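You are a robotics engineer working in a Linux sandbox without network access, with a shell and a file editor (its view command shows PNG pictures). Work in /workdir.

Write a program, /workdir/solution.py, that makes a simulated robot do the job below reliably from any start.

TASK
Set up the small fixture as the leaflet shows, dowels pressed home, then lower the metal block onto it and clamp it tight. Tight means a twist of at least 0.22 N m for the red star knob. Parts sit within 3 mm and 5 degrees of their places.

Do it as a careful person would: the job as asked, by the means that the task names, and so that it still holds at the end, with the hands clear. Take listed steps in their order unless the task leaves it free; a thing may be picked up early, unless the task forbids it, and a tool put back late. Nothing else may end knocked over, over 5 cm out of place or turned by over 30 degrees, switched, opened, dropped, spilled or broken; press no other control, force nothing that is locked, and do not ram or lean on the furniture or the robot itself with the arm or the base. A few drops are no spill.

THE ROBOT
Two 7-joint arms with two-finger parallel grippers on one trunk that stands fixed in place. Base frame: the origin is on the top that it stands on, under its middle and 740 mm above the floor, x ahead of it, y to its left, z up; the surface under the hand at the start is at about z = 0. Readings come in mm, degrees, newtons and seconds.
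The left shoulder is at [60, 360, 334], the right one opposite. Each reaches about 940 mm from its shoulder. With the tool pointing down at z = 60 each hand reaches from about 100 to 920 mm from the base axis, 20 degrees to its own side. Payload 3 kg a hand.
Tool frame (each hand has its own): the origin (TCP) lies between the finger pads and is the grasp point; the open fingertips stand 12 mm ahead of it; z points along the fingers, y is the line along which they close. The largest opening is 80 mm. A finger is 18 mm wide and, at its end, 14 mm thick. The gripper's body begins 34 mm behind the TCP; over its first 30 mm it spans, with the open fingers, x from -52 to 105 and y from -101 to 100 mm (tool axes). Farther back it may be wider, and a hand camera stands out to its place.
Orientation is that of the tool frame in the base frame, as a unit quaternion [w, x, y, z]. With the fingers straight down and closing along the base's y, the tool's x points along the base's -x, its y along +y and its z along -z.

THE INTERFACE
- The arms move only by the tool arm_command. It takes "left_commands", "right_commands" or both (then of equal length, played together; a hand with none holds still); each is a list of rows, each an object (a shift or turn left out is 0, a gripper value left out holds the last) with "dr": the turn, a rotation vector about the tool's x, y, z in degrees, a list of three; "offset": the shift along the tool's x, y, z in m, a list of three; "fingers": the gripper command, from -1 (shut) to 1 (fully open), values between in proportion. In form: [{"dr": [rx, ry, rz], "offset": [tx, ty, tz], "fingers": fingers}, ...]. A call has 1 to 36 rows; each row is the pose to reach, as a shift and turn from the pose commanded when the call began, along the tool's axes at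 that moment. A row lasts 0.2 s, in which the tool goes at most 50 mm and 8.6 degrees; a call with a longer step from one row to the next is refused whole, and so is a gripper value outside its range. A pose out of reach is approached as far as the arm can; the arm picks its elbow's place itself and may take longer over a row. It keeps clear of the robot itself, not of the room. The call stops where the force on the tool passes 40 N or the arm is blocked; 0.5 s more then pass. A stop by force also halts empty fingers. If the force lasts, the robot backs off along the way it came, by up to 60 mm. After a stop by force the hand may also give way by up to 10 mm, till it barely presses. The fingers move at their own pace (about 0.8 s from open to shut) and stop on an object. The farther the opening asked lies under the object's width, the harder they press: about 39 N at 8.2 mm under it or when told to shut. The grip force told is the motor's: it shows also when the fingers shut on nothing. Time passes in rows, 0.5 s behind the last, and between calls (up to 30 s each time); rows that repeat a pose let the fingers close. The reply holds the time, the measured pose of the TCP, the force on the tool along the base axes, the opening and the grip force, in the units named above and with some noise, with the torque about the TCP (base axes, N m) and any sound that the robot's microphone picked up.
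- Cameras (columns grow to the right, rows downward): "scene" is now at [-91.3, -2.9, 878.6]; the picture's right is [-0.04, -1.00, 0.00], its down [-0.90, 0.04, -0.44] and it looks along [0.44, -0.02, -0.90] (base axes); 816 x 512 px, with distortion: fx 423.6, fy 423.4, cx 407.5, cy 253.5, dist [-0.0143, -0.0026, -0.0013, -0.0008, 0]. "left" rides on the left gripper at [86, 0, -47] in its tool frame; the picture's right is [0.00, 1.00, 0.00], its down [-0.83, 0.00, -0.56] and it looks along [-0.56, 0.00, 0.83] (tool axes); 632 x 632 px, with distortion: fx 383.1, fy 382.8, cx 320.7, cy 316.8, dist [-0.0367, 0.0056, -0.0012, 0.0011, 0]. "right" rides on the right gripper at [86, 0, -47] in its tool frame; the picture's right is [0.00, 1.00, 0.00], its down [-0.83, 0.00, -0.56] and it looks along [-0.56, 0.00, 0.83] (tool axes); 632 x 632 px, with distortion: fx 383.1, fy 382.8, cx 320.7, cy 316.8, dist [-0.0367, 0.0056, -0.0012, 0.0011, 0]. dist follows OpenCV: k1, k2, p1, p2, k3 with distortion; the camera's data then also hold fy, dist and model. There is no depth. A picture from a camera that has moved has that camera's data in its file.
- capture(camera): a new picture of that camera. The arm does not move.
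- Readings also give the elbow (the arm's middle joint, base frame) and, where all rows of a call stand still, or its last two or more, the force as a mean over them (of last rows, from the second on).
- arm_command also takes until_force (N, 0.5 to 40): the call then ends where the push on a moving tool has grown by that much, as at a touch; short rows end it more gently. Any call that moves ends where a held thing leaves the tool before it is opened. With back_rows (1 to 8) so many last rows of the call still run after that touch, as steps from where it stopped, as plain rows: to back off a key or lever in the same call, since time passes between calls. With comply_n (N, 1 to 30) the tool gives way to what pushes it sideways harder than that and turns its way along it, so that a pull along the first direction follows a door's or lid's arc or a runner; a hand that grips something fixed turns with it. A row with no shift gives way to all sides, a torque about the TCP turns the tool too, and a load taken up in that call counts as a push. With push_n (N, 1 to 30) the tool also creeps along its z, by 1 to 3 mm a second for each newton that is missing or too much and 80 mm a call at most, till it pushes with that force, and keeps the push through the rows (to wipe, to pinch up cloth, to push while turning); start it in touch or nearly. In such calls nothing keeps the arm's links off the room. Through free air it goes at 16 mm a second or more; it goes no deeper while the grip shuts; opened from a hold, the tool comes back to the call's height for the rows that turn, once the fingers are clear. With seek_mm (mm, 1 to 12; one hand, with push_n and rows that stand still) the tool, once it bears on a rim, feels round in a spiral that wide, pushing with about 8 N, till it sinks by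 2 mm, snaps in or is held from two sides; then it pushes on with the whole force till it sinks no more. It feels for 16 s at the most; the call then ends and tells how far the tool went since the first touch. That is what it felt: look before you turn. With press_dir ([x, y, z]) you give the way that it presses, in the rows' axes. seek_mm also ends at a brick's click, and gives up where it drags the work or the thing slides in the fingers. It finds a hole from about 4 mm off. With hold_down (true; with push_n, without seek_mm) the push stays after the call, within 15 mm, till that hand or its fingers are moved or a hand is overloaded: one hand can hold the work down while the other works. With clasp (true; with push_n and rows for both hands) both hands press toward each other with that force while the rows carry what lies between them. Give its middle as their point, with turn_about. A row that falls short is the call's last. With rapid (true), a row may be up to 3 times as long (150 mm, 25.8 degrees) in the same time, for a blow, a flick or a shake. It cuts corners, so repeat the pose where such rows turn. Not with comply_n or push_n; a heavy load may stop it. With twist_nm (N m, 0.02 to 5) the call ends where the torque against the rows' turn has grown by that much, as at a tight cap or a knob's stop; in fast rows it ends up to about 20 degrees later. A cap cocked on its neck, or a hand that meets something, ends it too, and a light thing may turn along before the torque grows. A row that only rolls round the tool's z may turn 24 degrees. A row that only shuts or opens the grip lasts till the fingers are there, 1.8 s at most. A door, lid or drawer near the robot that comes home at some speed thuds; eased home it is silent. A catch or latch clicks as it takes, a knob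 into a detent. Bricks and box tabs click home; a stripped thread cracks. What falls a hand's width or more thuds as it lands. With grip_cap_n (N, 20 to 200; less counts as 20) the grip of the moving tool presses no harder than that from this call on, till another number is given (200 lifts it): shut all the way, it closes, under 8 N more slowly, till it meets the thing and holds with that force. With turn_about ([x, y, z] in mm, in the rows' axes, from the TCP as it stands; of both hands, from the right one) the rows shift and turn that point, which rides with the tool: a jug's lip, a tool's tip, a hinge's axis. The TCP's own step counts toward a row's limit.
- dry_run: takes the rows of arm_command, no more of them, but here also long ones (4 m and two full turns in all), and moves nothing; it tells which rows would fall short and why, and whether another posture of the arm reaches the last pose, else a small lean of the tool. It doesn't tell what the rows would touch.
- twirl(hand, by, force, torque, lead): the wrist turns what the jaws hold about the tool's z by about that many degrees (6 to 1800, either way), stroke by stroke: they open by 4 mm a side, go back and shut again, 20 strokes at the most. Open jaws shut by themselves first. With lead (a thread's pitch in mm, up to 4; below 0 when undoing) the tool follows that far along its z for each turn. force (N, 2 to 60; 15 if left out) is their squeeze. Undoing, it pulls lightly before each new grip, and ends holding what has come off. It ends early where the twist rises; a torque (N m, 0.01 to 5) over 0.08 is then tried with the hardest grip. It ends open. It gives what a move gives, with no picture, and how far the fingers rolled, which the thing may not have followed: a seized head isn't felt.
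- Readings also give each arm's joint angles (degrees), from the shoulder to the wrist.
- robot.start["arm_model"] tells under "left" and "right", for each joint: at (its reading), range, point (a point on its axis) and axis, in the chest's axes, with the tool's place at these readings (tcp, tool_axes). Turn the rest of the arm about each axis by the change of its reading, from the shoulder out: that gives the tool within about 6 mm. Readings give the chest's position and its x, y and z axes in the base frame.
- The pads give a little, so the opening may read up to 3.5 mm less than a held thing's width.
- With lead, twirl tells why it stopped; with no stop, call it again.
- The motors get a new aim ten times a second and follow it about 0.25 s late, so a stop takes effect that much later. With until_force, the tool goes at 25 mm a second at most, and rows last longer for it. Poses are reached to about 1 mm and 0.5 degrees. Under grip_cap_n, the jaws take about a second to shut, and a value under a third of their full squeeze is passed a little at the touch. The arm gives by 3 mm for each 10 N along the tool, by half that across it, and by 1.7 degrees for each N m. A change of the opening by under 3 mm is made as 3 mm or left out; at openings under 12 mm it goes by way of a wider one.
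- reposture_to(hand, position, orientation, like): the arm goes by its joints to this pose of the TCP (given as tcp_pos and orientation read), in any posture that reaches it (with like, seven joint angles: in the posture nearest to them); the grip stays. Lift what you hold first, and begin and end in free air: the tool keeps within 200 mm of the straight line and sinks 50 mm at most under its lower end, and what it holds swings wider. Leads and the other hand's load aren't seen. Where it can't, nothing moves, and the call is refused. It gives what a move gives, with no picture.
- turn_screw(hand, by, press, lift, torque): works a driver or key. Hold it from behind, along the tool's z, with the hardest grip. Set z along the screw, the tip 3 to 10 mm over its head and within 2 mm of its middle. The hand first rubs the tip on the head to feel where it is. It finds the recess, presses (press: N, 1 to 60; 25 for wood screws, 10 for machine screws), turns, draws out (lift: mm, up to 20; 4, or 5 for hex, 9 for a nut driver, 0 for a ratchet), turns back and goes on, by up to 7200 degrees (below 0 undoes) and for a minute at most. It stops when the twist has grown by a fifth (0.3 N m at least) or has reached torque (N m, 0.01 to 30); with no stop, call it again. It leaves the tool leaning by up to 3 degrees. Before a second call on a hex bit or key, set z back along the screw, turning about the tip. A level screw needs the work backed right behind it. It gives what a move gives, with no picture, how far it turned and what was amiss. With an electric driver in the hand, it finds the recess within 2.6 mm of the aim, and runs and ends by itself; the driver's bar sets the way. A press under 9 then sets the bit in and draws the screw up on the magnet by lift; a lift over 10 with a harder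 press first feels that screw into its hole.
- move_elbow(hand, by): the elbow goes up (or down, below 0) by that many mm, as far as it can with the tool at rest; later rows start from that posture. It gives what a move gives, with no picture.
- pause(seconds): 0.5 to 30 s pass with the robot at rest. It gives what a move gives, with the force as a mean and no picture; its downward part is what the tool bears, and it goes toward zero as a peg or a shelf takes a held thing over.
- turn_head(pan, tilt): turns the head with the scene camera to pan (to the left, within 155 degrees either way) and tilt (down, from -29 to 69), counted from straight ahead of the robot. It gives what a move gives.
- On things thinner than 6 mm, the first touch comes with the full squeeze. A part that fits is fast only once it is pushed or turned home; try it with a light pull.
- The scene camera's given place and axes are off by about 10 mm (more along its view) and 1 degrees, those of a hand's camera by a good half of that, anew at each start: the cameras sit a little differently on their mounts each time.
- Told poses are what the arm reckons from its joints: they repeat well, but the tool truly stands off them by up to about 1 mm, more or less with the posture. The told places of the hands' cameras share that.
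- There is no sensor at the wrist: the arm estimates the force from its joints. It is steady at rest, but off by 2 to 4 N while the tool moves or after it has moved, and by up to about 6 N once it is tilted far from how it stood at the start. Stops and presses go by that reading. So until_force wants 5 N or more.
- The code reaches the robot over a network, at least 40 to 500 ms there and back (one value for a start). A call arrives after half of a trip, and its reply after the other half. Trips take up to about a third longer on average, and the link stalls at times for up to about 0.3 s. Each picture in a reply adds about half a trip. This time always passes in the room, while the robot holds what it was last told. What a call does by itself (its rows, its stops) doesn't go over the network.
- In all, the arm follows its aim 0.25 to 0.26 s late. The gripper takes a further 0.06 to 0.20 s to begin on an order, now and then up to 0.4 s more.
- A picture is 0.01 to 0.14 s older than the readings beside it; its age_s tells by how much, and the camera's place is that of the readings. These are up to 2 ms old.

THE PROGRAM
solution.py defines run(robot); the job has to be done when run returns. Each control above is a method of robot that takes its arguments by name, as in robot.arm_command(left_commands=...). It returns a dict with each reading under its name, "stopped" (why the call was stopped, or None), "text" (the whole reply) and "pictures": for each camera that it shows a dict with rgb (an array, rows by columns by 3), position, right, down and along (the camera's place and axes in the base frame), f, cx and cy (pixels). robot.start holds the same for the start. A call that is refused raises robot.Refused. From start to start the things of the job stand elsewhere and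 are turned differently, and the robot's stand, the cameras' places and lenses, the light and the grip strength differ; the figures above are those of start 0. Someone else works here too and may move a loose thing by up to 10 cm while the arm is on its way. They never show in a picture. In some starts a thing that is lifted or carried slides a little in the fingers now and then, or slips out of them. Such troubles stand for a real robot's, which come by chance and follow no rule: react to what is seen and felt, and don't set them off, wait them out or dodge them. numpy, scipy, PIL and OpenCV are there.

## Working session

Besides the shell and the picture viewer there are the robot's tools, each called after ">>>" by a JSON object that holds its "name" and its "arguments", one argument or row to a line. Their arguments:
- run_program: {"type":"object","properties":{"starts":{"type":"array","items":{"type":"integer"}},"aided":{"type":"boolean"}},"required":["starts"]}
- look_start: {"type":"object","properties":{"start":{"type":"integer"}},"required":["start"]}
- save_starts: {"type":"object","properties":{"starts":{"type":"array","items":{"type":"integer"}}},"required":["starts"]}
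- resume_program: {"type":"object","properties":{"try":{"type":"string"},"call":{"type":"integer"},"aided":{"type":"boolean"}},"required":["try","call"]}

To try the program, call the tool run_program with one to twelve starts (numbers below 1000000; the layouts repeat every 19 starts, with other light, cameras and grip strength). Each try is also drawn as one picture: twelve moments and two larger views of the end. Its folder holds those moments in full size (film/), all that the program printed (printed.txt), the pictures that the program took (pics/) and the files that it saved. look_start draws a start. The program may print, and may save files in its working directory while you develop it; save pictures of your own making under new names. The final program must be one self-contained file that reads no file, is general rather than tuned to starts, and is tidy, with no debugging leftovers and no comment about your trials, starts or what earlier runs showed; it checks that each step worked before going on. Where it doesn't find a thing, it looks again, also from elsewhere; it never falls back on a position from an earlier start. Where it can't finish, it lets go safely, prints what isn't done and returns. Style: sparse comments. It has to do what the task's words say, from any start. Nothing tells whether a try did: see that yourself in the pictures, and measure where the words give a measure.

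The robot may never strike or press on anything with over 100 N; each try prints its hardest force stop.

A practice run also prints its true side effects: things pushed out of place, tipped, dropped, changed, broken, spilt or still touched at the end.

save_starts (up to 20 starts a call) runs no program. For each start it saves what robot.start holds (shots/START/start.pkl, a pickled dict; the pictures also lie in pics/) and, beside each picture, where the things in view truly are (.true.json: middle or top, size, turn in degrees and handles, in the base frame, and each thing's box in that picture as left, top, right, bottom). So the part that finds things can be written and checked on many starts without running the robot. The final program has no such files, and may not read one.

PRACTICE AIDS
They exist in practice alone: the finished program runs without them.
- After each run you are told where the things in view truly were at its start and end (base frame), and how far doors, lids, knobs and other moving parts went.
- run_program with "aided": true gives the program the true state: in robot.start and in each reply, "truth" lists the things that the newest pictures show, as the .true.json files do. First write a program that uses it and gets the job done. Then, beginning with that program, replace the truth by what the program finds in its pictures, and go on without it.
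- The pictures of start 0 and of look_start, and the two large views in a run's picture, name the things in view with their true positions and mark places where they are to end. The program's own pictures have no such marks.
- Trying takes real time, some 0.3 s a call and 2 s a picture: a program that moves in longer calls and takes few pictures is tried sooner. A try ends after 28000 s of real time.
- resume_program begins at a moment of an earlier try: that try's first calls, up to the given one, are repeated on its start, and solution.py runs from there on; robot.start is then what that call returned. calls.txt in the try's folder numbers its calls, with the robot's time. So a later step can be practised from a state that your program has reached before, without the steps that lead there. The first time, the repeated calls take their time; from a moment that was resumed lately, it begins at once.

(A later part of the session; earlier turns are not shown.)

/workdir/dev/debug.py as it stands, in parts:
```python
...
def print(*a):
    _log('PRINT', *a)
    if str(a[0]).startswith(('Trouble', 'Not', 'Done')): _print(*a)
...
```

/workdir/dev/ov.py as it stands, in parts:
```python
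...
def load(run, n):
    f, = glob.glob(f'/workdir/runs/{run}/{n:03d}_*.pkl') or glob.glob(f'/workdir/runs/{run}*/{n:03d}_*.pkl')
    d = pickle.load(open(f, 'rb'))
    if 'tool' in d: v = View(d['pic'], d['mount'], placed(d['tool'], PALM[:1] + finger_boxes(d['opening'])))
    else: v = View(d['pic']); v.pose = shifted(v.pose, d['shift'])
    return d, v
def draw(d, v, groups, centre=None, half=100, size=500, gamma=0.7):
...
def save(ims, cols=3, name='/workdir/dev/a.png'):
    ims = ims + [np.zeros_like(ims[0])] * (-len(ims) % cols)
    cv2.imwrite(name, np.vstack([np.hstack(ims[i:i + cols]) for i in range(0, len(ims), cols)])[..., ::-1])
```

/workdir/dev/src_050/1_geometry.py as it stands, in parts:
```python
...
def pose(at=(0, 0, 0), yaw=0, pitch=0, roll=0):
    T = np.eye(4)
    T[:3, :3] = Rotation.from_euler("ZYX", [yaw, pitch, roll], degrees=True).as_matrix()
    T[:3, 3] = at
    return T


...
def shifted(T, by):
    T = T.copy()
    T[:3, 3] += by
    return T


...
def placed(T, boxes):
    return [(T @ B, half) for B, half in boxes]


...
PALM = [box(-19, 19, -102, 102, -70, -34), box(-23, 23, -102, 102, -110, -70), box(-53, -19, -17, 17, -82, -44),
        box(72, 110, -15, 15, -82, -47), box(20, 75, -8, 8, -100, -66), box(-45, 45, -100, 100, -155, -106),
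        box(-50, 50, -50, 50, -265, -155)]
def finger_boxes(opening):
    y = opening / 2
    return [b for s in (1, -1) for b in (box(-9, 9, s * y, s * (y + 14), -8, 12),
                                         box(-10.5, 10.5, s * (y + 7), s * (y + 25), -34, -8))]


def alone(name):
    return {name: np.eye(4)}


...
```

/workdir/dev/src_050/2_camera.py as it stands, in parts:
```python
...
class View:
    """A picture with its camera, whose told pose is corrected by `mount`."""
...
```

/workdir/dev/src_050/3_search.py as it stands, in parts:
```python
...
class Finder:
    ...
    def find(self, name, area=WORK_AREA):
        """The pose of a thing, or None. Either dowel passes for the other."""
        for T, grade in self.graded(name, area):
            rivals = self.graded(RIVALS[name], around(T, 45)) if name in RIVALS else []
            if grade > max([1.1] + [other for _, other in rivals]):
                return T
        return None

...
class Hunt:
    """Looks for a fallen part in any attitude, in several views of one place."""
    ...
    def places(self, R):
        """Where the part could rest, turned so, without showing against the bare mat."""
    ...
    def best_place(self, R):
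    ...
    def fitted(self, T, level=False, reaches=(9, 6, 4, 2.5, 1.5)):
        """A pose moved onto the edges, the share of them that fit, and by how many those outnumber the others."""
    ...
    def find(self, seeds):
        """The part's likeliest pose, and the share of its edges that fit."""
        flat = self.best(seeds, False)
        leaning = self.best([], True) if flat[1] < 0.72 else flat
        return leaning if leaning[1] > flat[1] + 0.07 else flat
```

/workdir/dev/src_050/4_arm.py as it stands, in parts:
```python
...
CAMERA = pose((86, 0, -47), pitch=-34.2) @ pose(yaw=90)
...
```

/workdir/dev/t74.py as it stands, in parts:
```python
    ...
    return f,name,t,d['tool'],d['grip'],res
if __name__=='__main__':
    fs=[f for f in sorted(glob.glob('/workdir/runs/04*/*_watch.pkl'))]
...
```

```bash
cd /workdir; sed -n 400,790p src/6_job.py
```

```text
        T = self.things[name]
        spots, onward = self.free_spots(name, T[:2, 3])[:50:5], {}
        for grasp, width, rest in turnings(name, T, near(self.room(self.arms[0], name).points, T[:3, 3], 150)):
            side = tuple(rest[2, :3].round())
            for _, place, arm, *_ in self.holds(name, T, [(0, arm, grasp, width, None) for arm in self.arms]):
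                if side not in onward:
                    onward[side] = self.further_turns(name, rest)
                goals = [moved(rest, spot, turn) for spot in spots for turn in range(0, 360, 30)]
                found = self.picks(name, goals, [(0, arm, grasp, width, None)])
                next_picks = self.picks(name, [pick[1] for pick in found], onward[side])
                later = {id(goal): cost for cost, goal, *_ in next_picks[::-1]}
                found.sort(key=lambda pick: pick[0] + later.get(id(pick[1]), 20) + norm((pick[1] - T)[:3, 3]) / 100)
                for _, goal, *_ in found[:4]:
                    yield arm, grasp, width, place, goal

    def further_turns(self, name, T):
        """The ways to hold a part that stands at T with which it can be turned nearer to its right attitude."""
        left = turns_left(name, T[2, :3])
        return [(0, arm, grasp, width, None) for grasp, width, rest in (turnings(name, T, []) if left else ())
                if turns_left(name, rest[2, :3]) < left for arm in self.arms][:8]

    def is_seated(self, name, T):
        off = inv(self.things["fixture"] @ SEATS[name]) @ T
        upright = abs(off[2, 2]) if QUARTER_TURNS[name][2] == QUARTER_TURNS[name][3] else off[2, 2]
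        return (norm(off[:2, 3]) < 2.5 and -3 < off[2, 3] < (13 if name in ROUND else 2)
                and upright > np.cos(np.radians(5)) and (name in ROUND or angle_between(off[:3, 0], X) < 4))

    def unseat(self, name):
        self.things[name] = self.things["fixture"] @ self.members.pop(name)

    def set_right(self, name):
        """Turns a fallen part until it lies on the mat as it should, unless it has fallen into its place."""
        for _ in range(6):
            T = self.locate(name)
            if self.is_seated(name, T):
                self.members[name] = SEATS[name]
                del self.things[name]
            if name in self.members or lies_right(name, T):
                return self.fallen.remove(name)
            helpful, any_turn = itertools.tee(self.turns(name))
            left = max(1, turns_left(name, T[2, :3]))
            helpful = itertools.takewhile(lambda move: turns_left(name, move[4][2, :3]) < left, helpful)
            shifts = self.shifts(name, self.fittings(name)) if lies_level(name, T) else ()
            if not (any(self.carry_off(name, moves) for moves in (helpful, shifts, any_turn)) or self.drag(name)):
                break
        on_base = norm((T - self.things["fixture"])[:3, 3]) < 125 and T[2, 3] < POST_TOP
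        if not (on_base and name in DOWELS and "plate" in self.members):
            raise Trouble(f"the {name} cannot be set right")
        self.uncover(name)

    def tows(self, name):
        """Straight tows that take a part through free space to where a hand can grip it, the easiest first."""
        T, room, rough, found = self.things[name], self.room(self.arms[0], name), self.rough_ways(name), []

        def contacts(way):
            return (np.abs(apply(inv(shifted(T, way + 4 * Z)), room.points)) < SHAPES[name].half + 2).all(1).sum()

        for bearing in heading(T) + np.arange(0, 360, 30):
            for length in range(10, 260, 10):
                way = pose(yaw=bearing)[:3, 0] * length
                if contacts(way) > contacts(0 * way):
                    break
                if length % 30 == 10:
                    picks = self.picks(name, alike(name, shifted(T, way)), rough)
                    found += [(length / 60 + pick[0], way) for pick in picks[:1]]
        for _, way in sorted(found, key=lambda tow: tow[0])[:20]:
            if norm(way) > 20 and any(self.holds(name, shifted(T, way), rough, 2)):
                yield way

    def drag(self, name):
        """Tows a part that no hand can grip toward the open, under the shut fingertips. Tells whether it could try."""
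        T, poses = self.things[name], np.array(presses(name, self.things[name]))
        rooms = [self.room(arm, name) for arm in self.arms]
        fitting = [(room, poses[np.isfinite(room.strain(poses, 0, swing=True))]) for room in rooms]
        fitting = [(room, some) for room, some in fitting if len(some)]
        for way in self.tows(name) if fitting else ():
            options = []
            for room, some in fitting:
                strain = np.max([room.strain([shifted(P, way * t) for P in some], 0, swing=True)
                                 for t in np.linspace(0, 1, 6)], 0)
                offsets = (some - T)[:, :3, 3]
                costs = strain - offsets @ way / norm(way) / 20 + np.abs((offsets * some[:, :3, 1]).sum(1)) / 8
                options += [(cost, room, P) for cost, P in zip(costs, some) if np.isfinite(cost)]
            for _, room, P in sorted(options, key=lambda option: option[0])[:8]:
                arm = room.arm
                self.make_way(arm)
                if arm.can_follow(self.room(arm).route(arm.pose, raised(P, 25), 0), [P, shifted(P, way)]):
                    self.tow(arm, name, P, way)
                    return True
        return False

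    def tow(self, arm, name, start, way):
        arm.set_opening(0)
        arm.tried.append(start)
        self.travel(arm, raised(start, 25))
        if not arm.follow([raised(start, -4)], 2, until_force=6):
            pressed = raised(arm.pose, -2)
            arm.follow([pressed] * 3 + [shifted(pressed, way)], 5, until_force=20)
            self.things[name] = shifted(self.things[name], way)
        arm.follow([raised(arm.pose, 40)], 8)

    def uncover(self, name):
        """Takes the plate off again for as long as it takes to fetch a dowel from under it."""
        self.unseat("plate")
        with contextlib.suppress(Trouble):
            for arm in self.arms:
                self.park(arm)
            if self.carry_off("plate", self.shifts("plate", self.fittings("plate"))):
                self.survey()
                self.persist(lambda: self.set_right(name), lambda: self.recover(name), 4)
        self.recover("plate")
        self.persist(lambda: self.mount("plate"), lambda: self.recover("plate"), 10)

    def pick(self, arm, name, T, grasp, width):
        """Goes down over a part, looking again on the way, and lifts it."""
        others, model = boxes_of(self.known(arm, name)), whole(name) if name in self.fallen else name
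        arm.set_opening(width + JAW_SLACK)
        arm.tried.append(T @ grasp)
        self.travel(arm, raised(T @ grasp, 50))
        if not self.room(arm, name).arm_is_clear(arm.joint_points() - 50 * Z, 57):
            raise Trouble(f"the {arm.side} forearm has no room")
        seen, fits = refit(arm.view(), model, T, others)
        if fits < 0.25:
            raise Trouble(f"the {name} is no longer where it was")
        if fits > 0.45:
            T = seen
        if not all(arm.follow([raised(T @ grasp, z)], step, until_force=10) for z, step in ((22, 10), (5, 4), (0, 3))):
            raise Trouble(f"the fingers met something beside the {name}")
        view = arm.view()
        if len(visible_edges(view, alone(model), T, others)) > 20 and refit(view, model, T, others, 1.5)[1] < 0.15:
            raise Trouble(f"the {name} is not between the fingers")
        arm.set_opening(0)
        hold, sizes = squared(name, grasp), 2 * SHAPES[name].half
        if arm.opening < min(width, sizes @ np.abs(hold[:3, 1])) - 12 or np.abs(arm.opening + 1 - sizes).min() > 3:
            if name == "thin" and abs(arm.opening + 1 - WIDTHS["thick"]) < 1.5:
                self.swap_dowels(T)
            arm.set_opening(width + JAW_SLACK)
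            raise Trouble(f"the {name} was not gripped well")
        arm.held, arm.grip, arm.gripped = name, self.between_pads(inv(arm.pose) @ T, inv(hold)), arm.opening
        if not arm.follow([raised(arm.pose, 25)], 8, settle=2):
            raise Trouble(f"the {name} was not lifted")

    @staticmethod
    def between_pads(grip, planned):
        """A part's pose in the hand, as the closing jaws leave it."""
        off = untwist(grip @ inv(planned))
        return twist(off * (1, 0, 1, 0, 1, 0)) @ planned

    def put_down(self, arm, goal, over=25):
        """Sets the held part down on the table, in the attitude that it was to have with the tool at the goal."""
        name, place = arm.held, goal @ arm.grip
        self.travel(arm, raised(goal, over))
        if name in self.fallen and self.find_grip(arm, arm.view()):
            corrected = place @ inv(arm.grip)
            if hand_fits(corrected, arm.opening, []):
                goal = corrected
        arm.follow([raised(goal, 12), raised(goal, -3)], 2, until_force=8)
        if not arm.holds():
            raise Trouble(f"the {name} slipped out")
        self.things[name] = arm.pose @ arm.grip
        self.let_go(arm)

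    def put_back(self, arm):
        """Returns the held part to where it lay. One that is not seen in the fingers may hang down, and goes high."""
        over = 25 if self.find_grip(arm, arm.view()) else STUD_TOP + 2 * SHAPES[arm.held].half.max()
        goal = self.things[arm.held] @ inv(arm.grip)
        arm.follow([raised(arm.pose, max(30, goal[2, 3] + over - arm.pose[2, 3]))], 8)
        if not arm.holds():
            raise Trouble(f"the {arm.held} slipped out")
        self.put_down(arm, goal, over)

    def let_go(self, arm):
        arm.set_opening(arm.opening + 10)
        arm.held = None
        arm.follow([raised(arm.pose, 45)], 8)

    def find_grip(self, arm, view):
        """Measures how the part sits in the fingers. Tells whether it was seen."""
        name = arm.held
        spread = [1, 1, 1, 0.3, 2, 0.3] if name in ROUND else [4, 1.5, 4, 0.5, 5, 0.5]
        members, part, fits = alone(whole(name) if name in self.fallen else name), None, 0
        # The edges of a round part tell little about its tilt.
        doubt = 1 / 40 if name in ROUND else 1 / 300
        for slide in (0, -3, 3, -7, 7):
            for side, tilt in itertools.product((0, -2.5, 2.5), (0, -5, 5, -10, 10, -16, 16)) if fits < 0.8 else ():
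                start = arm.pose @ pose(CAMERA[:3, 1] * slide + (0, side, 0), pitch=tilt) @ arm.grip
                T, share = fit([view], members, start, spread, (), (9, 6, 3, 2, 1.5), arm.pose)
                if share - doubt * abs(tilt) > fits + 0.02:
                    part, fits = T, share - doubt * abs(tilt)
        if fits > 0.35:
            arm.grip = inv(arm.pose) @ part
        return fits > 0.35

    def watch(self, arm):
        """Measures, in one picture, how the part sits in the fingers and where the fixture is."""
        view = arm.view()
        if not (arm.holds() and self.find_grip(arm, view)):
            raise Trouble(f"the {arm.held} does not sit in the fingers")
        return self.fixture_in(arm, view, placed(arm.pose, arm.load()))

    def fixture_in(self, arm, view, boxes):
        boxes = boxes + boxes_of(self.known(arm, *self.members))
        fixture, fits = fit([view], self.members, arm.fixture, [2, 2, 1, 0.15, 0.15, 0.5], boxes)
        return fixture if fits > 0.5 else arm.fixture

    def lower(self, arm, seat):
        """Lowers the held part to its seat. Where it bears on a rim, it looks again, and then feels for the way in."""
        name = arm.held
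        entry, slack, force = ENTRIES[name]
        self.travel(arm, raised(arm.fixture @ seat, entry + 25) @ inv(arm.grip))
        for feels in (0, 2, 2):
            goal = self.watch(arm) @ seat @ inv(arm.grip)
            if all(arm.follow([raised(goal, entry + height)], 5, settle=2, until_force=12) for height in (12, 6, 3)):
                for feel in range(feels + 1):
                    if feel:
                        arm.command([{}] * 3, push_n=8, seek_mm=4, press_dir=(-arm.pose[2, :3]).tolist())
                        goal[:2, 3] = arm.pose[:2, 3]
                    arm.follow([raised(goal, -2 * (name not in DOWELS))], 1.5, until_force=force)
                    short = arm.pose[2, 3] - goal[2, 3]
                    if arm.holds() and short < slack:
                        return raised(seat, short if name in ROUND else 0)
            if not arm.holds():
                raise Trouble(f"the {name} slipped out")
            arm.follow([raised(arm.pose, goal[2, 3] + entry + 25 - arm.pose[2, 3])], 5, settle=2)
        raise Trouble(f"the {name} does not go home")

    def measure(self, arm, name, seat):
        """How far a part is off a seat, along the fixture's axes, by the hand's picture. None if it is not there."""
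        view = arm.view()
        fixture = self.fixture_in(arm, view, boxes_of({name: arm.fixture @ seat}))
        others = boxes_of(self.known(arm, name))
        T, fits = max((fit([view], alone(name), fixture @ raised(seat, lift), [2, 2, 4, 1, 1, 1], others)
                       for lift in (0, -3, 3)), key=lambda found: round(found[1], 1))
        T = inv(fixture) @ T
        return T[:3, 3] - seat[:3, 3] if fits > 0.4 and angle_between(T[:3, 2], seat[:3, 2]) < 4 else None

    def confirm(self, arm, name, seat, slack=3):
        for again in (False, True):
            if again:
                arm, _ = self.look_at(apply(arm.fixture, seat[:3, 3]), pitches=(15, 0, 30), without=[name])
            off = self.measure(arm, name, seat)
            if off is not None and norm(off[:2]) < 2.5 and abs(off[2]) < slack:
                return
        raise Trouble(f"the {name} is not at its place")

    def go_over(self, point, opening, name):
        """Sets a hand upright 25 mm over a point of the fixture. Gives the arm and the tool's pose at that point."""
        poses = [tool(apply(self.things["fixture"], point + (0, 0, 25)), yaw) for yaw in range(0, 360, 30)]
        arm = self.go_to_best(poses, opening, 10, without=[name])
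        return arm, tool(apply(arm.fixture, point), heading(arm.pose))

    def press(self, name, fresh):
        """Presses a dowel with the shut fingertips till it snaps home. One that is not fresh may be home already."""
        arm, goal = self.go_over(SEATS[name][:3, 3] + (0, 0, 14 + tip_depth(0)), 0, name)
        arm.follow([raised(goal, 13)], 4, settle=3)
        rest, short, arm.snapped = arm.force, 13, False
        arm.follow([raised(goal, 5)], 1.5, settle=3)
        for _ in range(24):
            push, short = arm.force - rest, min(short, arm.pose[2, 3] - goal[2, 3])
            if arm.stopped or short < -1.5 or arm.snapped and push[2] > 30:
                break
            arm.follow([shifted(arm.pose, (*0.13 * push[:2], -5 if push[2] > 34 else -1.4))], 2.5, settle=3)
        arm.follow([raised(arm.pose, 40)], 8)
        if not arm.snapped and (fresh or abs(short) > 1.5):
            self.unseat(name)
            raise Trouble(f"the {name} is not pressed home")

    def tighten(self):
        """Runs the knob down the stud until it takes the twist. The fingertips stay well over the strap."""
        arm, over = self.go_over(SEATS["knob"][:3, 3] + (0, 0, 15), 58, "knob")
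        goal = raised(over, -7)
        if self.measure(arm, "knob", raised(SEATS["knob"], 5)) is None or not arm.follow([goal], 4, until_force=12):
            self.unseat("knob")
            raise Trouble("the knob is not on the stud")
        for _ in range(10):
            self.centre(arm, goal)
            arm.read(self.robot.twirl(hand=arm.side, by=720, force=20, torque=TWIST, lead=1.25))
            # The reading is rough, so the twist has to pass its mark amply, and twice.
            if arm.stopped and all(self.turn_on(arm, goal, share * TWIST) > 1.6 * TWIST for share in (2, 3)):
                arm.follow([raised(arm.pose, 45)], 8)
                return self.confirm(arm, "knob", SEATS["knob"])
        raise Trouble("the knob does not get tight")

    @staticmethod
    def centre(arm, goal):
        """Opens the jaws, winds the wrist back and sets the jaws evenly round the knob."""
        arm.set_opening(58)
        arm.follow(arm.chain.sweep(arm.pose, goal, arm.joints[6], 1))
        arm.follow([goal])

    def turn_on(self, arm, goal, limit):
        """Turns the knob in small steps till the twist is at the limit or the pads pass a lobe. Gives its peak."""
        self.centre(arm, goal)
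        arm.read(self.robot.pause(seconds=1))
        rest, twists, peak = arm.moment[2], [0, 0], 0
        arm.set_opening(0)
        while len(twists) < 30 and peak < limit and not arm.stopped:
            arm.command([{"dr": [0, 0, 2]}] * 4)
            twists.append(arm.moment[2] - rest)
            peak = max(peak, np.median(twists[-3:]))
        self.centre(arm, goal)
        return peak

    def mount(self, name):
        if name in self.fallen:
            self.set_right(name)
        fresh = name not in self.members
        if fresh:
            arm, seat = self.bring(name)
            seat = self.lower(arm, seat)
            self.let_go(arm)
            self.confirm(arm, name, seat, 7 if name in ROUND else 3)
            self.members[name] = SEATS[name]
            del self.things[name]
        if name in DOWELS:
            self.press(name, fresh)
        elif name == "knob":
            self.tighten()

    def recover(self, name):
        """Frees the hands after a step that went wrong. The part may then lie anyhow."""
        if name not in self.members:
            self.fallen.add(name)
        for arm in self.arms:
            arm.read(self.robot.pause(seconds=0.5))
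            if arm.held and not arm.holds():
                self.lost_at[arm.held], arm.held = arm.pose[:2, 3], None
            if arm.held:
                self.put_back(arm)
            elif arm.pose[2, 3] < 250:
                arm.follow([raised(arm.pose, 60)], 8)

    def prepare(self):
        """Finds the things with the head's camera; then the fixture, and what was hidden, with the hands'."""
        for arm in self.arms:
            arm.follow([raised(arm.pose, arm.home[2, 3] - arm.pose[2, 3])])
        self.survey()
        for pan, tilt in ((0, 62), (0, 52), (12, 66), (-12, 66)):
            if not {"fixture", "leaflet"} <= self.things.keys():
                self.robot.turn_head(pan=pan, tilt=tilt)
                self.survey()
        if "fixture" not in self.things:
            raise Trouble("the fixture is nowhere to be seen")
        for arm in self.arms:
            self.calibrate(arm)
        for spot in SEARCH_SPOTS:
            if FACES.keys() - self.things.keys():
                self.look_over(spot)

    def persist(self, step, remedy, tries):
        """Repeats a step until it works, with a remedy after each failure."""
        for attempt in range(tries):
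            try:
                if attempt:
                    remedy()
                return step()
            except (Trouble, self.robot.Refused, ValueError, cv2.error) as trouble:
                print("Trouble:", trouble)
        raise Trouble("giving up")

    def stand_down(self):
        """Sets down what a hand still holds, and takes both hands clear."""
        for arm in self.arms:
            if arm.holds():
                with contextlib.suppress(Trouble, self.robot.Refused):
                    self.put_back(arm)
            with contextlib.suppress(Trouble, self.robot.Refused):
                if arm.held:
                    arm.follow([raised(arm.pose, 10 - arm.pose[2, 3])], 4, until_force=8)
                    self.let_go(arm)
                self.park(arm)

    def work(self):
        to_do = list(STEPS)
        with contextlib.suppress(Trouble):
            self.persist(self.prepare, self.things.clear, 3)
            for name in STEPS:
                self.persist(lambda: self.mount(name), lambda: self.recover(name), 10)
                to_do.remove(name)
        self.stand_down()
        print("Not done: " + ", ".join(STEPS[name] for name in to_do) if to_do else "Done: the block is clamped.")


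def run(robot):
    Job(robot).work()
```

```bash
cd /workdir; cat dev/probe.py; cat dev/resume.txt; cat dev/debug.py; cat dev/mk.sh; cat dev/t60.py; cat dev/off.py
```

```text
def _probe(self):
    st = pickle.load(open('/workdir/runs/052_start2008/state_thick_152.st', 'rb'))
    self.things, self.members, self.scene_shift = st['things'], st['members'], st['scene_shift']
    for a, (m, f) in zip(self.arms, st['arms']): a.mount, a.fixture = m, f
    DBG['part'] = 'thick'
    L = self.things['leaflet']
    for target, yaws in (((90, 150, 0), (80, 90, 100)), ((90, 0, 0), (80, 90, 100)), ((90, -150, 0), (-80, -90, -100)), ((90, 0, 0), (-80, -90, -100))):
        for pitches, span in (((-12, -20, -24), 300), ((-20, -24, -30), 400)):
            try:
                arm, v = self.look_at(apply(L, target), (), pitches, yaws, span)
            except Trouble as e: _print(e)
    for s in SEARCH_SPOTS: self.look_over(s)
Job.work = _probe
/workdir/runs/045_start86/state_knob_326.st knob
import pickle, time, functools
np.set_printoptions(suppress=True, precision=1, linewidth=200)
NAMES = {'pallet plate': 'plate', 'metal block': 'block', 'clamp strap': 'strap', 'thin dowel': 'thin', 'thick dowel': 'thick',
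         'red star knob': 'knob', 'leaflet': 'leaflet', 'dowel holder': 'holder'}
DBG = dict(n=0, depth=0, job=None, stack=[], calls=0, clock=0)
_LOG = open('log.txt', 'w'); _print = print
def _log(*a): _print(' ' * DBG['depth'], *a, file=_LOG, flush=True)
def print(*a):
    _log('PRINT', *a)
    if str(a[0]).startswith(('Trouble', 'Not', 'Done')): _print(*a)
def _short(x):
    if isinstance(x, Arm): return x.side
    if isinstance(x, np.ndarray) and x.shape == (4, 4): return f'<{x[:3, 3]} y{heading(x):.1f}>'
    if isinstance(x, np.ndarray) and x.shape == (3,): return str(x)
    if isinstance(x, tuple): return '(' + ', '.join(_short(y) for y in x) + ')'
    return str(x)[:40] if isinstance(x, (str, int, float, bool, type(None), np.floating)) else type(x).__name__
class _Robot:
    def __init__(s, r): s.r = r; s.start = r.start; s.Refused = r.Refused
    def __getattr__(s, k):
        f = getattr(s.r, k)
        def g(**kw):
            DBG['calls'] += 1
            try: r = f(**kw)
            except s.Refused as e: _log('REFUSED', k, e); raise
            DBG['clock'] = r.get('clock', DBG['clock'])
            if k == 'dry_run':
                if 'fall short' in r['text']: _log('dry_run:', r['text'][:200].replace('\n', ' '))
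            elif k == 'capture':
                DBG['n'] += 1; cam = kw['camera']; job = DBG['job']; arm = next((a for a in job.arms if a.side == cam), None)
                tag = [t for t in DBG['stack'] if t not in ('look_at',)][-1:]
                d = dict(pic=r['pictures'][cam], truth=r.get('truth'), things=dict(job.things), members=dict(job.members), shift=job.scene_shift)
                if arm: d.update(mount=arm.mount, tool=arm.pose, opening=arm.opening, fixture=arm.fixture, held=arm.held, grip=arm.grip)
                pickle.dump(d, open(f"{DBG['n']:03d}_{cam[0]}_{''.join(tag)}.pkl", 'wb'))
                t = [(t['centre'], t['yaw'], t['tilt']) for t in r.get('truth') or [] if NAMES.get(t['name']) == DBG.get('part')]
                _log(f"pic {DBG['n']:03d} {cam} #{DBG['calls']}", *t)
            else:
                h = kw.get('hand') or ('left' if 'left_commands' in kw else 'right')
                extra = [l for l in r['text'].split('\n') if not l.startswith(('left_', 'right_', 'chest', 'head', 'clock', 'left joints', 'right joints', 'stops so far', 'hardest press'))]
                _log(f"#{DBG['calls']} t{DBG['clock']:.0f} {k[:6]} {h[0]}", np.array(r[h + '_tcp_pos']), 'f', np.array(r[h + '_contact_force']), *(['mz', r[h + '_moment'][2]] if 'turn_on' in DBG['stack'] else []), 'o', r[h + '_gripper_width'], 'q', np.round(r[h + '_joint angles']).astype(int),
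                     {a: b for a, b in kw.items() if not a.endswith('commands') and a not in ('hand', 'position', 'orientation', 'like')} or '', ' | '.join(extra)[:330].replace('; the commanded pose now lies on the row\'s line, as far along as the tool got', '').replace('the force on the tool changed by as much as was asked', 'TOUCH'))
            return r
        return g
def _trace(cls, names):
    for n in names.split():
        if not hasattr(cls, n): continue
        def wrap_(f, n=n):
            def g(self, *a, **k):
                if n == 'mount':
                    DBG['part'] = a[0]
                    state = dict(things=self.things, members=self.members, scene_shift=self.scene_shift, arms=[(x.mount, x.fixture) for x in self.arms], start={k: v for k, v in self.robot.start.items() if k != 'pictures'})
                    pickle.dump(state, open(f"state_{a[0]}_{DBG['calls']}.st", 'wb'))
                _log('>', n, *map(_short, a[:3])); DBG['depth'] += 1; DBG['stack'].append(n)
                try:
                    r = f(self, *a, **k)
                    if n in ('measure', 'turn_on') or n == 'find_grip' and not r: _log('PRINT', n, _short(r))
                    elif r is not None and n not in ('look_at', 'go_to_best'): _log('=', r if n == 'survey' else _short(r))
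                    if n == 'calibrate': _log(untwist(a[0].fixture), untwist(a[0].mount))
                    if n == 'inspect': _log(_short(self.things[a[0]]))
                    if n in ('pick', 'watch'): _log('grip', a[0].grip[:3, 3], a[0].grip[:3, 2] * 100)
                    return r
                finally: DBG['depth'] -= 1; DBG['stack'].pop()
            return g
        setattr(cls, n, wrap_(getattr(cls, n)))
_trace(Job, 'survey search calibrate inspect bring carry_off drag pick put_down put_back let_go watch lower press mount recover tighten confirm locate hunt uncover tow set_right find_grip measure turn_on')
_fit = fit
def fit(view, members, T, *a, **k):
    U, q = _fit(view, members, T, *a, **k)
    if DBG['stack'] and (DBG['stack'][-1] in ('pick',) or DBG['stack'][-1] == 'measure' or DBG['stack'][-1] == 'watch' and 'fixture' in members):
        _log('fit', '+'.join(members), U[:3, 3] - T[:3, 3], untwist(inv(T) @ U)[3:], 'q %.2f' % q, 'at', U[:3, 3])
    return U, q
_best = Hunt.best
def _best2(self, seeds, leaning):
    T, q = _best(self, seeds, leaning); _log('PRINT best', leaning, _short(T), T is not None and T[2, :3] * 100, 'q %.2f' % q); return T, q
Hunt.best = _best2
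_init = Job.__init__
def _init2(self, robot):
    DBG['job'] = self; _init(self, _Robot(robot))
Job.__init__ = _init2

_work = Job.work
def _work2(self):
    if self.robot.start['clock'] < 1: return _work(self)
    path, *fallen = open('/workdir/dev/resume.txt').read().split(); self.fallen = set(fallen)
    st = pickle.load(open(path, 'rb'))
    self.things, self.members, self.scene_shift = st['things'], st['members'], st['scene_shift']
    for a, (m, f) in zip(self.arms, st['arms']): a.mount, a.fixture = m, f
    self.prepare = self.survey
    first = path.split('state_')[1].split('_')[0]
    global STEPS
    STEPS = {k: STEPS[k] for k in list(STEPS)[list(STEPS).index(first):]}
    _work(self)
Job.work = _work2

class _Quit(BaseException): pass
_persist = Job.persist
def _persist2(self, step, remedy, tries):
    return _persist(self, step, remedy, min(tries, 8))
Job.persist = _persist2
#!/bin/bash
cd /workdir; python3 - "$@" <<'PY'
import sys,glob
parts=[open(f).read().rstrip('\n')+'\n' for f in sorted(glob.glob('src/[1-9]_*.py'))+sys.argv[1:]]
open('solution.py','w').write('\n\n'.join(parts))
compile(open('solution.py').read(),'solution.py','exec')
PY
# re-runs logged hunts offline
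import re,sys,time
from ov import *
NAMES={'pallet plate':'plate','metal block':'block','clamp strap':'strap','thin dowel':'thin','thick dowel':'thick','red star knob':'knob'}
def hunts(run):
    L=open(f'/workdir/runs/{run}/log.txt').read().split('\n'); out=[]
    for i,l in enumerate(L):
        m=re.search(r'> hunt (\w+) \[(.*?)\]',l)
        if not m: continue
        pics=[]
        for k in L[i+1:]:
            if k.strip().startswith('= ('): res=k.strip(); break
            p=re.search(r'pic (\d+) (left|right)',k)
            if p: pics.append(int(p[1]))
        out.append((m[1],np.array(m[2].split(),float),pics,res))
    return out
only=sys.argv[1].split(',')
for run in sys.argv[2:]:
    run,_,lim=run.partition(':')
    for name,spot,pics,res in hunts(run)[:int(lim or 6)]:
        if name not in only or len(pics)<2: continue
        views=[]
        for n in pics:
            d,v=load(run,n); v.pose=shifted(v.pose,(d['things']['fixture']-d['fixture'])[:3,3]); views.append(v)
        things={k:T for k,T in d['things'].items() if k!=name}; things.update({m:things['fixture']@s for m,s in d['members'].items()})
        T,q=Hunt(views,name,spot,things).find([])
        tr=[(t['centre'],t['yaw'],t['tilt']) for t in d['truth'] if NAMES.get(t['name'])==name]
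        print(run,name,pics[0],'now',None if T is None else (T[:3,3].round(1),(T[2,:3]*100).round()),round(q,2),'| was',res[3:60],'| true',tr,flush=True)
from ov import *
class Fake:
    class Refused(Exception): pass
    def __init__(s,start): s.start=start
    def dry_run(s,**k): return {'text':'ok'}
def job(path):
    st=pickle.load(open('/workdir/runs/'+path,'rb'))
    j=Job(Fake(st['start'])); j.things,j.members=st['things'],st['members']
    for a,(m,f) in zip(j.arms,st['arms']):
        a.mount,a.fixture=m,f; a.pose=a.home.copy(); a.joints=a.chain.solve([a.home])[0][0]
    j.make_way=lambda arm:None
    for a in j.arms: a.raise_elbow=lambda:None
    return j
```

>>> {"name": "resume_program", "arguments": {
  "try": "051_start2008",
  "call": 494,
  "aided": true
}}

```text
start 2008: the program ran to its end; ended at 1183 s after 59 calls; force stops 0; side effects: none; picture: runs/053_start2008/film.png
truly, at the start (base frame, mm): pallet plate middle [160.0, 114.0, 9.0], turned 64.0 degrees; metal block middle [452.0, -390.0, 29.0], turned -89.0 degrees; clamp strap middle [289.0, -302.0, 6.0], turned 9.0 degrees; thin dowel middle [359.0, 199.0, 6.0], turned 75.0 degrees; thick dowel middle [374.0, -55.0, 8.0], turned 22.0 degrees; leaflet middle [524.0, -100.0, 133.0], turned -90.0 degrees; dowel holder middle [315.0, 120.0, 8.0], turned -90.0 degrees
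truly, at the end (base frame, mm): pallet plate middle [225.0, -100.0, 59.0], turned -90.0 degrees; metal block middle [452.0, -390.0, 29.0], turned -89.0 degrees; clamp strap middle [289.0, -302.0, 6.0], turned 9.0 degrees; thin dowel middle [225.0, -67.0, 68.0], turned 99.0 degrees
no hand can get there
no hand can get there
no hand can get there
no hand can get there
no hand can get there
no hand can get there
```

```bash
cd /workdir; ls runs/053_start2008 runs/053_start2008/pics | head -60; grep -n "pic " runs/053_start2008/log.txt | cut -c1-200
```

```text
runs/053_start2008:
001_r_.pkl
002_l_.pkl
003_r_.pkl
004_l_.pkl
005_l_.pkl
006_r_.pkl
007_l_.pkl
008_l_.pkl
009_r_.pkl
010_l_.pkl
calls.txt
film
film.png
log.txt
pics
printed.txt
solution.py

runs/053_start2008/pics:
545_scene.json
545_scene.png
550_right.json
550_right.png
557_left.json
557_left.png
563_right.json
563_right.png
569_left.json
569_left.png
573_left.json
573_left.png
581_right.json
581_right.png
587_left.json
587_left.png
592_left.json
592_left.png
599_right.json
599_right.png
605_left.json
605_left.png
3: pic 001 right #5 ([470.0, 92.0, 11.0], -121.0, 90)
7: pic 002 left #12 ([470.0, 92.0, 11.0], -121.0, 90)
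10: pic 003 right #18 ([470.0, 92.0, 11.0], -121.0, 90)
13: pic 004 left #24 ([470.0, 92.0, 11.0], -121.0, 90)
15: pic 005 left #28
19: pic 006 right #35
22: pic 007 left #41 ([470.0, 92.0, 11.0], -121.0, 90)
25: pic 008 left #46
29: pic 009 right #53
32: pic 010 left #59
```

View /workdir/runs/053_start2008/film.png

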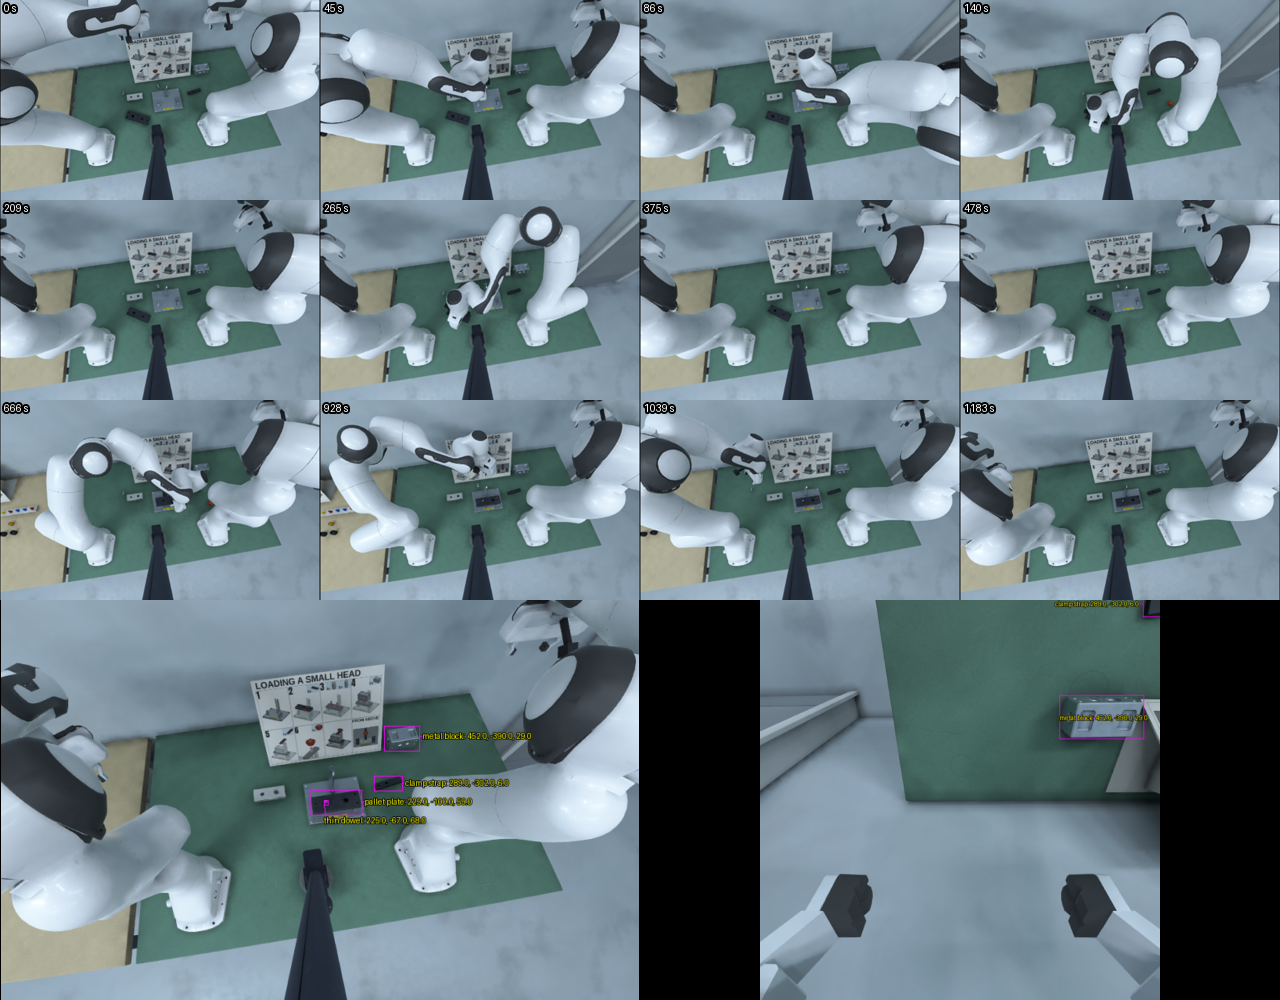

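```bash
cd /workdir/dev; cat sheet.py; python3 sheet.py 053_start2008 550 557 563 569 587
```

```text
import sys,glob,cv2,numpy as np
r=sys.argv[1]; ims=[]
for n in sys.argv[2:]:
    f,=glob.glob(f'/workdir/runs/{r}/pics/{int(n):03d}_*.png'); im=cv2.imread(f)
    im=(255*(im/255.)**0.75).astype(np.uint8)
    if im.shape[1]>im.shape[0]: im=im[:,152:664]
    im=cv2.resize(im,(480,480),interpolation=cv2.INTER_AREA); cv2.putText(im,n,(5,20),0,0.7,(0,255,255),2); ims.append(im)
ims+=[0*ims[0]]*(-len(ims)%4)
cv2.imwrite('/workdir/dev/a.png',np.vstack([np.hstack(ims[i:i+4]) for i in range(0,len(ims),4)]))
```

View /workdir/dev/a.png

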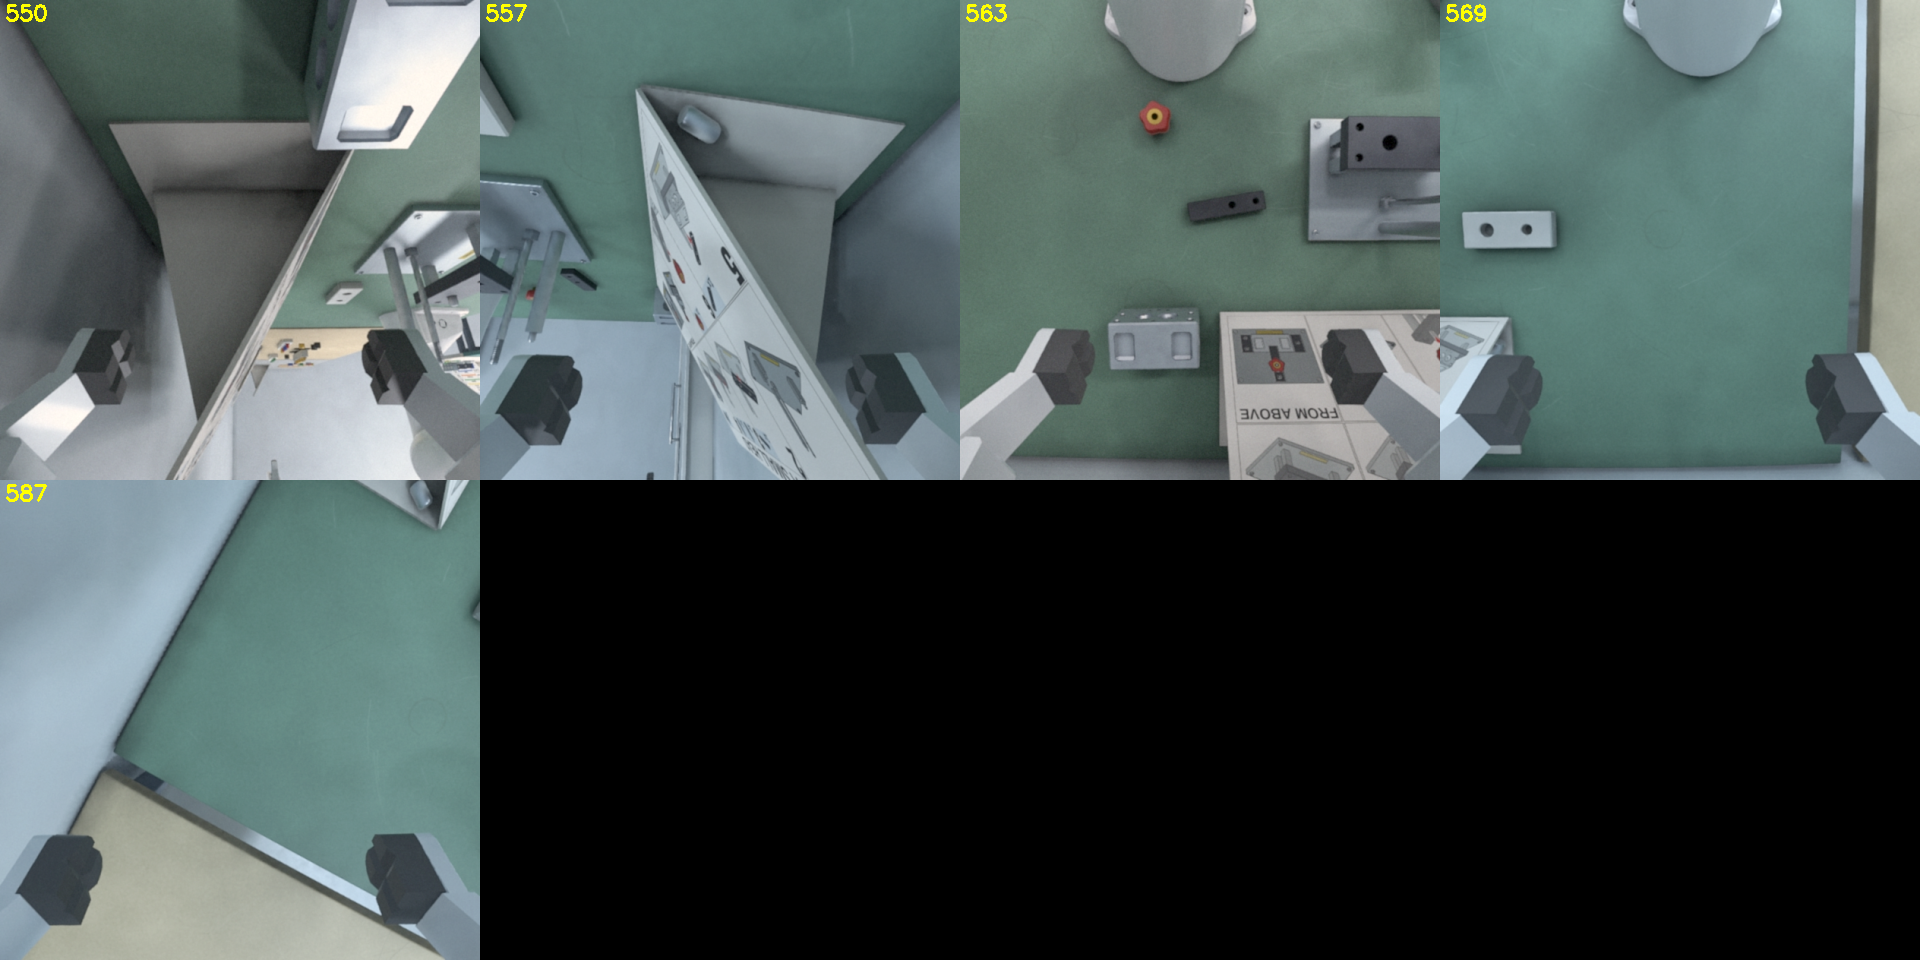

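```bash
cd /workdir/dev; cat ov.py; cat t77.py; python3 t77.py 051_start2010 | head -60; cat ../runs/051_start2010/pics/318_left.json
```

```text
import sys, pickle, glob
sys.path.insert(0, '/workdir/dev')
import numpy as np, cv2
G = {}
exec('\n'.join(open(f).read() for f in sorted(glob.glob('/workdir/src/[1-9]_*.py'))), G)
globals().update({k: v for k, v in G.items() if not k.startswith('__')})
np.set_printoptions(suppress=True, precision=2, linewidth=200)
def load(run, n):
    f, = glob.glob(f'/workdir/runs/{run}/{n:03d}_*.pkl') or glob.glob(f'/workdir/runs/{run}*/{n:03d}_*.pkl')
    d = pickle.load(open(f, 'rb'))
    if 'tool' in d: v = View(d['pic'], d['mount'], placed(d['tool'], PALM[:1] + finger_boxes(d['opening'])))
    else: v = View(d['pic']); v.pose = shifted(v.pose, d['shift'])
    return d, v
def draw(d, v, groups, centre=None, half=100, size=500, gamma=0.7):
    img = (255 * (d['pic']['rgb'] / 255.) ** gamma).astype(np.uint8)
    c = np.array(img.shape[1::-1]) / 2 if centre is None else v.project(centre)
    s = size / (2 * half)
    M = np.array([[s, 0, size / 2 - s * c[0]], [0, s, size / 2 - s * c[1]]])
    out = cv2.warpAffine(img, M, (size, size), flags=cv2.INTER_CUBIC)
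    for members, T, col in groups:
        e = visible_edges(v, members, T, [])
        for p in v.project(apply(T, e[:, :3])) @ M[:, :2].T + M[:, 2]:
            cv2.circle(out, tuple(np.round(p).astype(int)), 1, col, -1)
    return out
def save(ims, cols=3, name='/workdir/dev/a.png'):
    ims = ims + [np.zeros_like(ims[0])] * (-len(ims) % cols)
    cv2.imwrite(name, np.vstack([np.hstack(ims[i:i + cols]) for i in range(0, len(ims), cols)])[..., ::-1])
import json,glob,sys,numpy as np
r=sys.argv[1]
caps=[l.split()[:2] for l in open(f'/workdir/runs/{r}/calls.txt') if 'capture' in l]
fs=[f for f in sorted(glob.glob(f'/workdir/runs/{r}/pics/*.json'),key=lambda f:int(f.split('/')[-1].split('_')[0])) if '/000_' not in f]
print(len(caps),len(fs))
out=[]
for f,(c,t) in zip(fs,caps):
    n,cam=f.split('/')[-1][:-5].split('_'); d=json.load(open(f))
    if cam=='scene': out.append(f'\n{n} S call {c} t{t}:')
    else:
        p,a=np.array(d['position']),np.array(d['along']); q=p+a*(8-p[2])/a[2]
        out.append(f'{n}{cam[0]}({q[0]:.0f},{q[1]:.0f})')
print(' '.join(out))
135 135

013 S call 11 t17.4: 019l(372,44) 023l(370,44) 028l(370,42) 032l(368,44) 041r(357,50) 045r(358,50) 051r(356,52) 055r(357,52) 
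061 S call 50 t91.7: 066l(291,330) 073l(292,370) 
080 S call 66 t117.3: 086l(205,318) 092l(197,322) 096l(197,316) 104l(295,339) 110l(283,341) 114l(284,333) 124r(148,322) 128r(143,312) 139l(158,333) 
144 S call 120 t318.0: 148l(208,325) 170l(207,338) 175l(207,332) 
189 S call 162 t378.8: 194l(208,326) 199l(197,329) 204l(198,322) 
209 S call 180 t439.8: 213l(227,315) 219l(225,330) 223l(226,325) 229l(326,67) 236l(326,83) 
241 S call 210 t493.2: 246l(390,381) 252l(377,356) 256l(377,357) 
267 S call 235 t529.5: 272l(407,364) 283r(173,373) 294l(152,374) 298l(147,365) 304l(295,427) 309l(283,432) 313l(281,422) 318l(399,385) 322l(397,389) 328l(391,384) 336r(397,82) 340r(390,88) 346r(386,78) 351r(397,19) 355r(389,22) 364l(389,11) 368l(458,50) 374r(454,60) 381l(454,44) 388r(336,49) 394r(322,50) 410l(321,48) 418r(331,-332) 424l(330,331) 428l(202,2) 436r(519,-430) 442l(522,430) 446l(450,2) 452r(250,-519) 458l(251,519) 
464 S call 422 t918.6: 468l(406,365) 472l(292,424) 477l(281,427) 481l(280,420) 494r(175,383) 504l(151,377) 508l(145,364) 517r(186,-378) 522r(170,-384) 526r(164,-395) 531r(397,82) 535r(389,88) 539r(386,78) 544r(397,19) 548r(389,21) 557l(390,11) 561l(459,50) 568r(448,60) 574l(453,40) 582r(336,48) 587r(320,50) 603l(322,48) 611r(328,-332) 617l(331,330) 621l(199,2) 643r(44,-270) 647r(48,-277) 657r(63,-273) 
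665 S call 616 t1351.4: 
668 S call 619 t1354.9: 673r(46,-285) 677r(56,-287) 687r(69,-285) 
695 S call 645 t1430.4: 
698 S call 648 t1433.9: 703r(50,-284) 707r(52,-293) 717r(69,-285) 
724 S call 674 t1509.3: 
727 S call 677 t1512.7: 734r(46,-289) 738r(47,-294) 748r(60,-288) 
755 S call 705 t1588.5: 
758 S call 708 t1592.0: 763r(46,-289) 767r(54,-295) 777r(63,-290) 
784 S call 734 t1668.1: 
787 S call 737 t1671.6: 792r(48,-290) 796r(52,-296) 806r(68,-293) 
813 S call 763 t1748.3: 
816 S call 766 t1751.8: 821r(47,-291) 825r(51,-293) 835r(66,-295) 
845 S call 795 t1836.2: 850r(43,-291) 854r(52,-300) 864r(69,-294) 
871 S call 821 t1912.2:
{"position": [324.4, 385.9, 220.3], "right": [-0.0005, 1.0, -0.0045], "down": [0.9436, 0.002, 0.3309], "along": [0.3309, -0.004, -0.9436], "f": 383.1, "cx": 320.7, "cy": 316.8, "fy": 382.8, "dist": [-0.0367, 0.0056, -0.0012, 0.0011, 0], "model": "radial", "age_s": 0.037}
```

```bash
cd /workdir/dev; cat > t78.py <<'E'
# hunts from the plain pictures of an unaided try
import json,sys
from ov import *
from PIL import Image
def plain(run,n,st):
    f,=glob.glob(f'/workdir/runs/{run}/pics/{n:03d}_*.json'); pic=json.load(open(f)); pic['rgb']=np.array(Image.open(f[:-4]+'png').convert('RGB'))
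    if 'scene' in f:
        v=View(pic); v.pose=shifted(v.pose,st['scene_shift']); return dict(pic=pic),v
    mount,fx=st['arms']['right' in f.split('/')[-1]]
    v=View(pic,mount); v.cover=placed(v.told@inv(CAMERA),PALM[:1]+finger_boxes(80))
    v.pose=shifted(v.pose,(st['things']['fixture']-fx)[:3,3]); return dict(pic=pic),v
if __name__=='__main__':
    st=pickle.load(open('/workdir/runs/052_start2010/state_thin_76.st','rb'))
    things={k:T for k,T in st['things'].items() if k!='thin'}; things.update({m:things['fixture']@s for m,s in st['members'].items()})
    ds=[plain('051_start2010',n,st) for n in (318,322,328)]
    h=Hunt([v for d,v in ds],'thin',np.array([398,386,8.]),things)
    T,q=h.find([]); print(T,q)
    for dx in (-2,0,2):
        U,q,m=h.fitted(pose((397+dx,374,14)),True); print(U[:3,3],q,m)
    print(len(h.places(pose())), h.best_place(pose()))
    save([draw(d,v,[],U[:3,3],40) for d,v in ds]+[draw(d,v,[(alone('thin'),U,(255,0,0))],U[:3,3],40) for d,v in ds])
E
python3 t78.py
```

```text
None 0
[395.81 372.14  14.  ] 0.48743718592964824 27.350000000000005
[395.81 372.16  14.  ] 0.49246231155778897 28.35000000000001
[395.82 372.13  14.  ] 0.49246231155778897 28.35000000000001
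0 (0, array([[1., 0., 0., 0.],
       [0., 1., 0., 0.],
       [0., 0., 1., 0.],
       [0., 0., 0., 1.]]))
```

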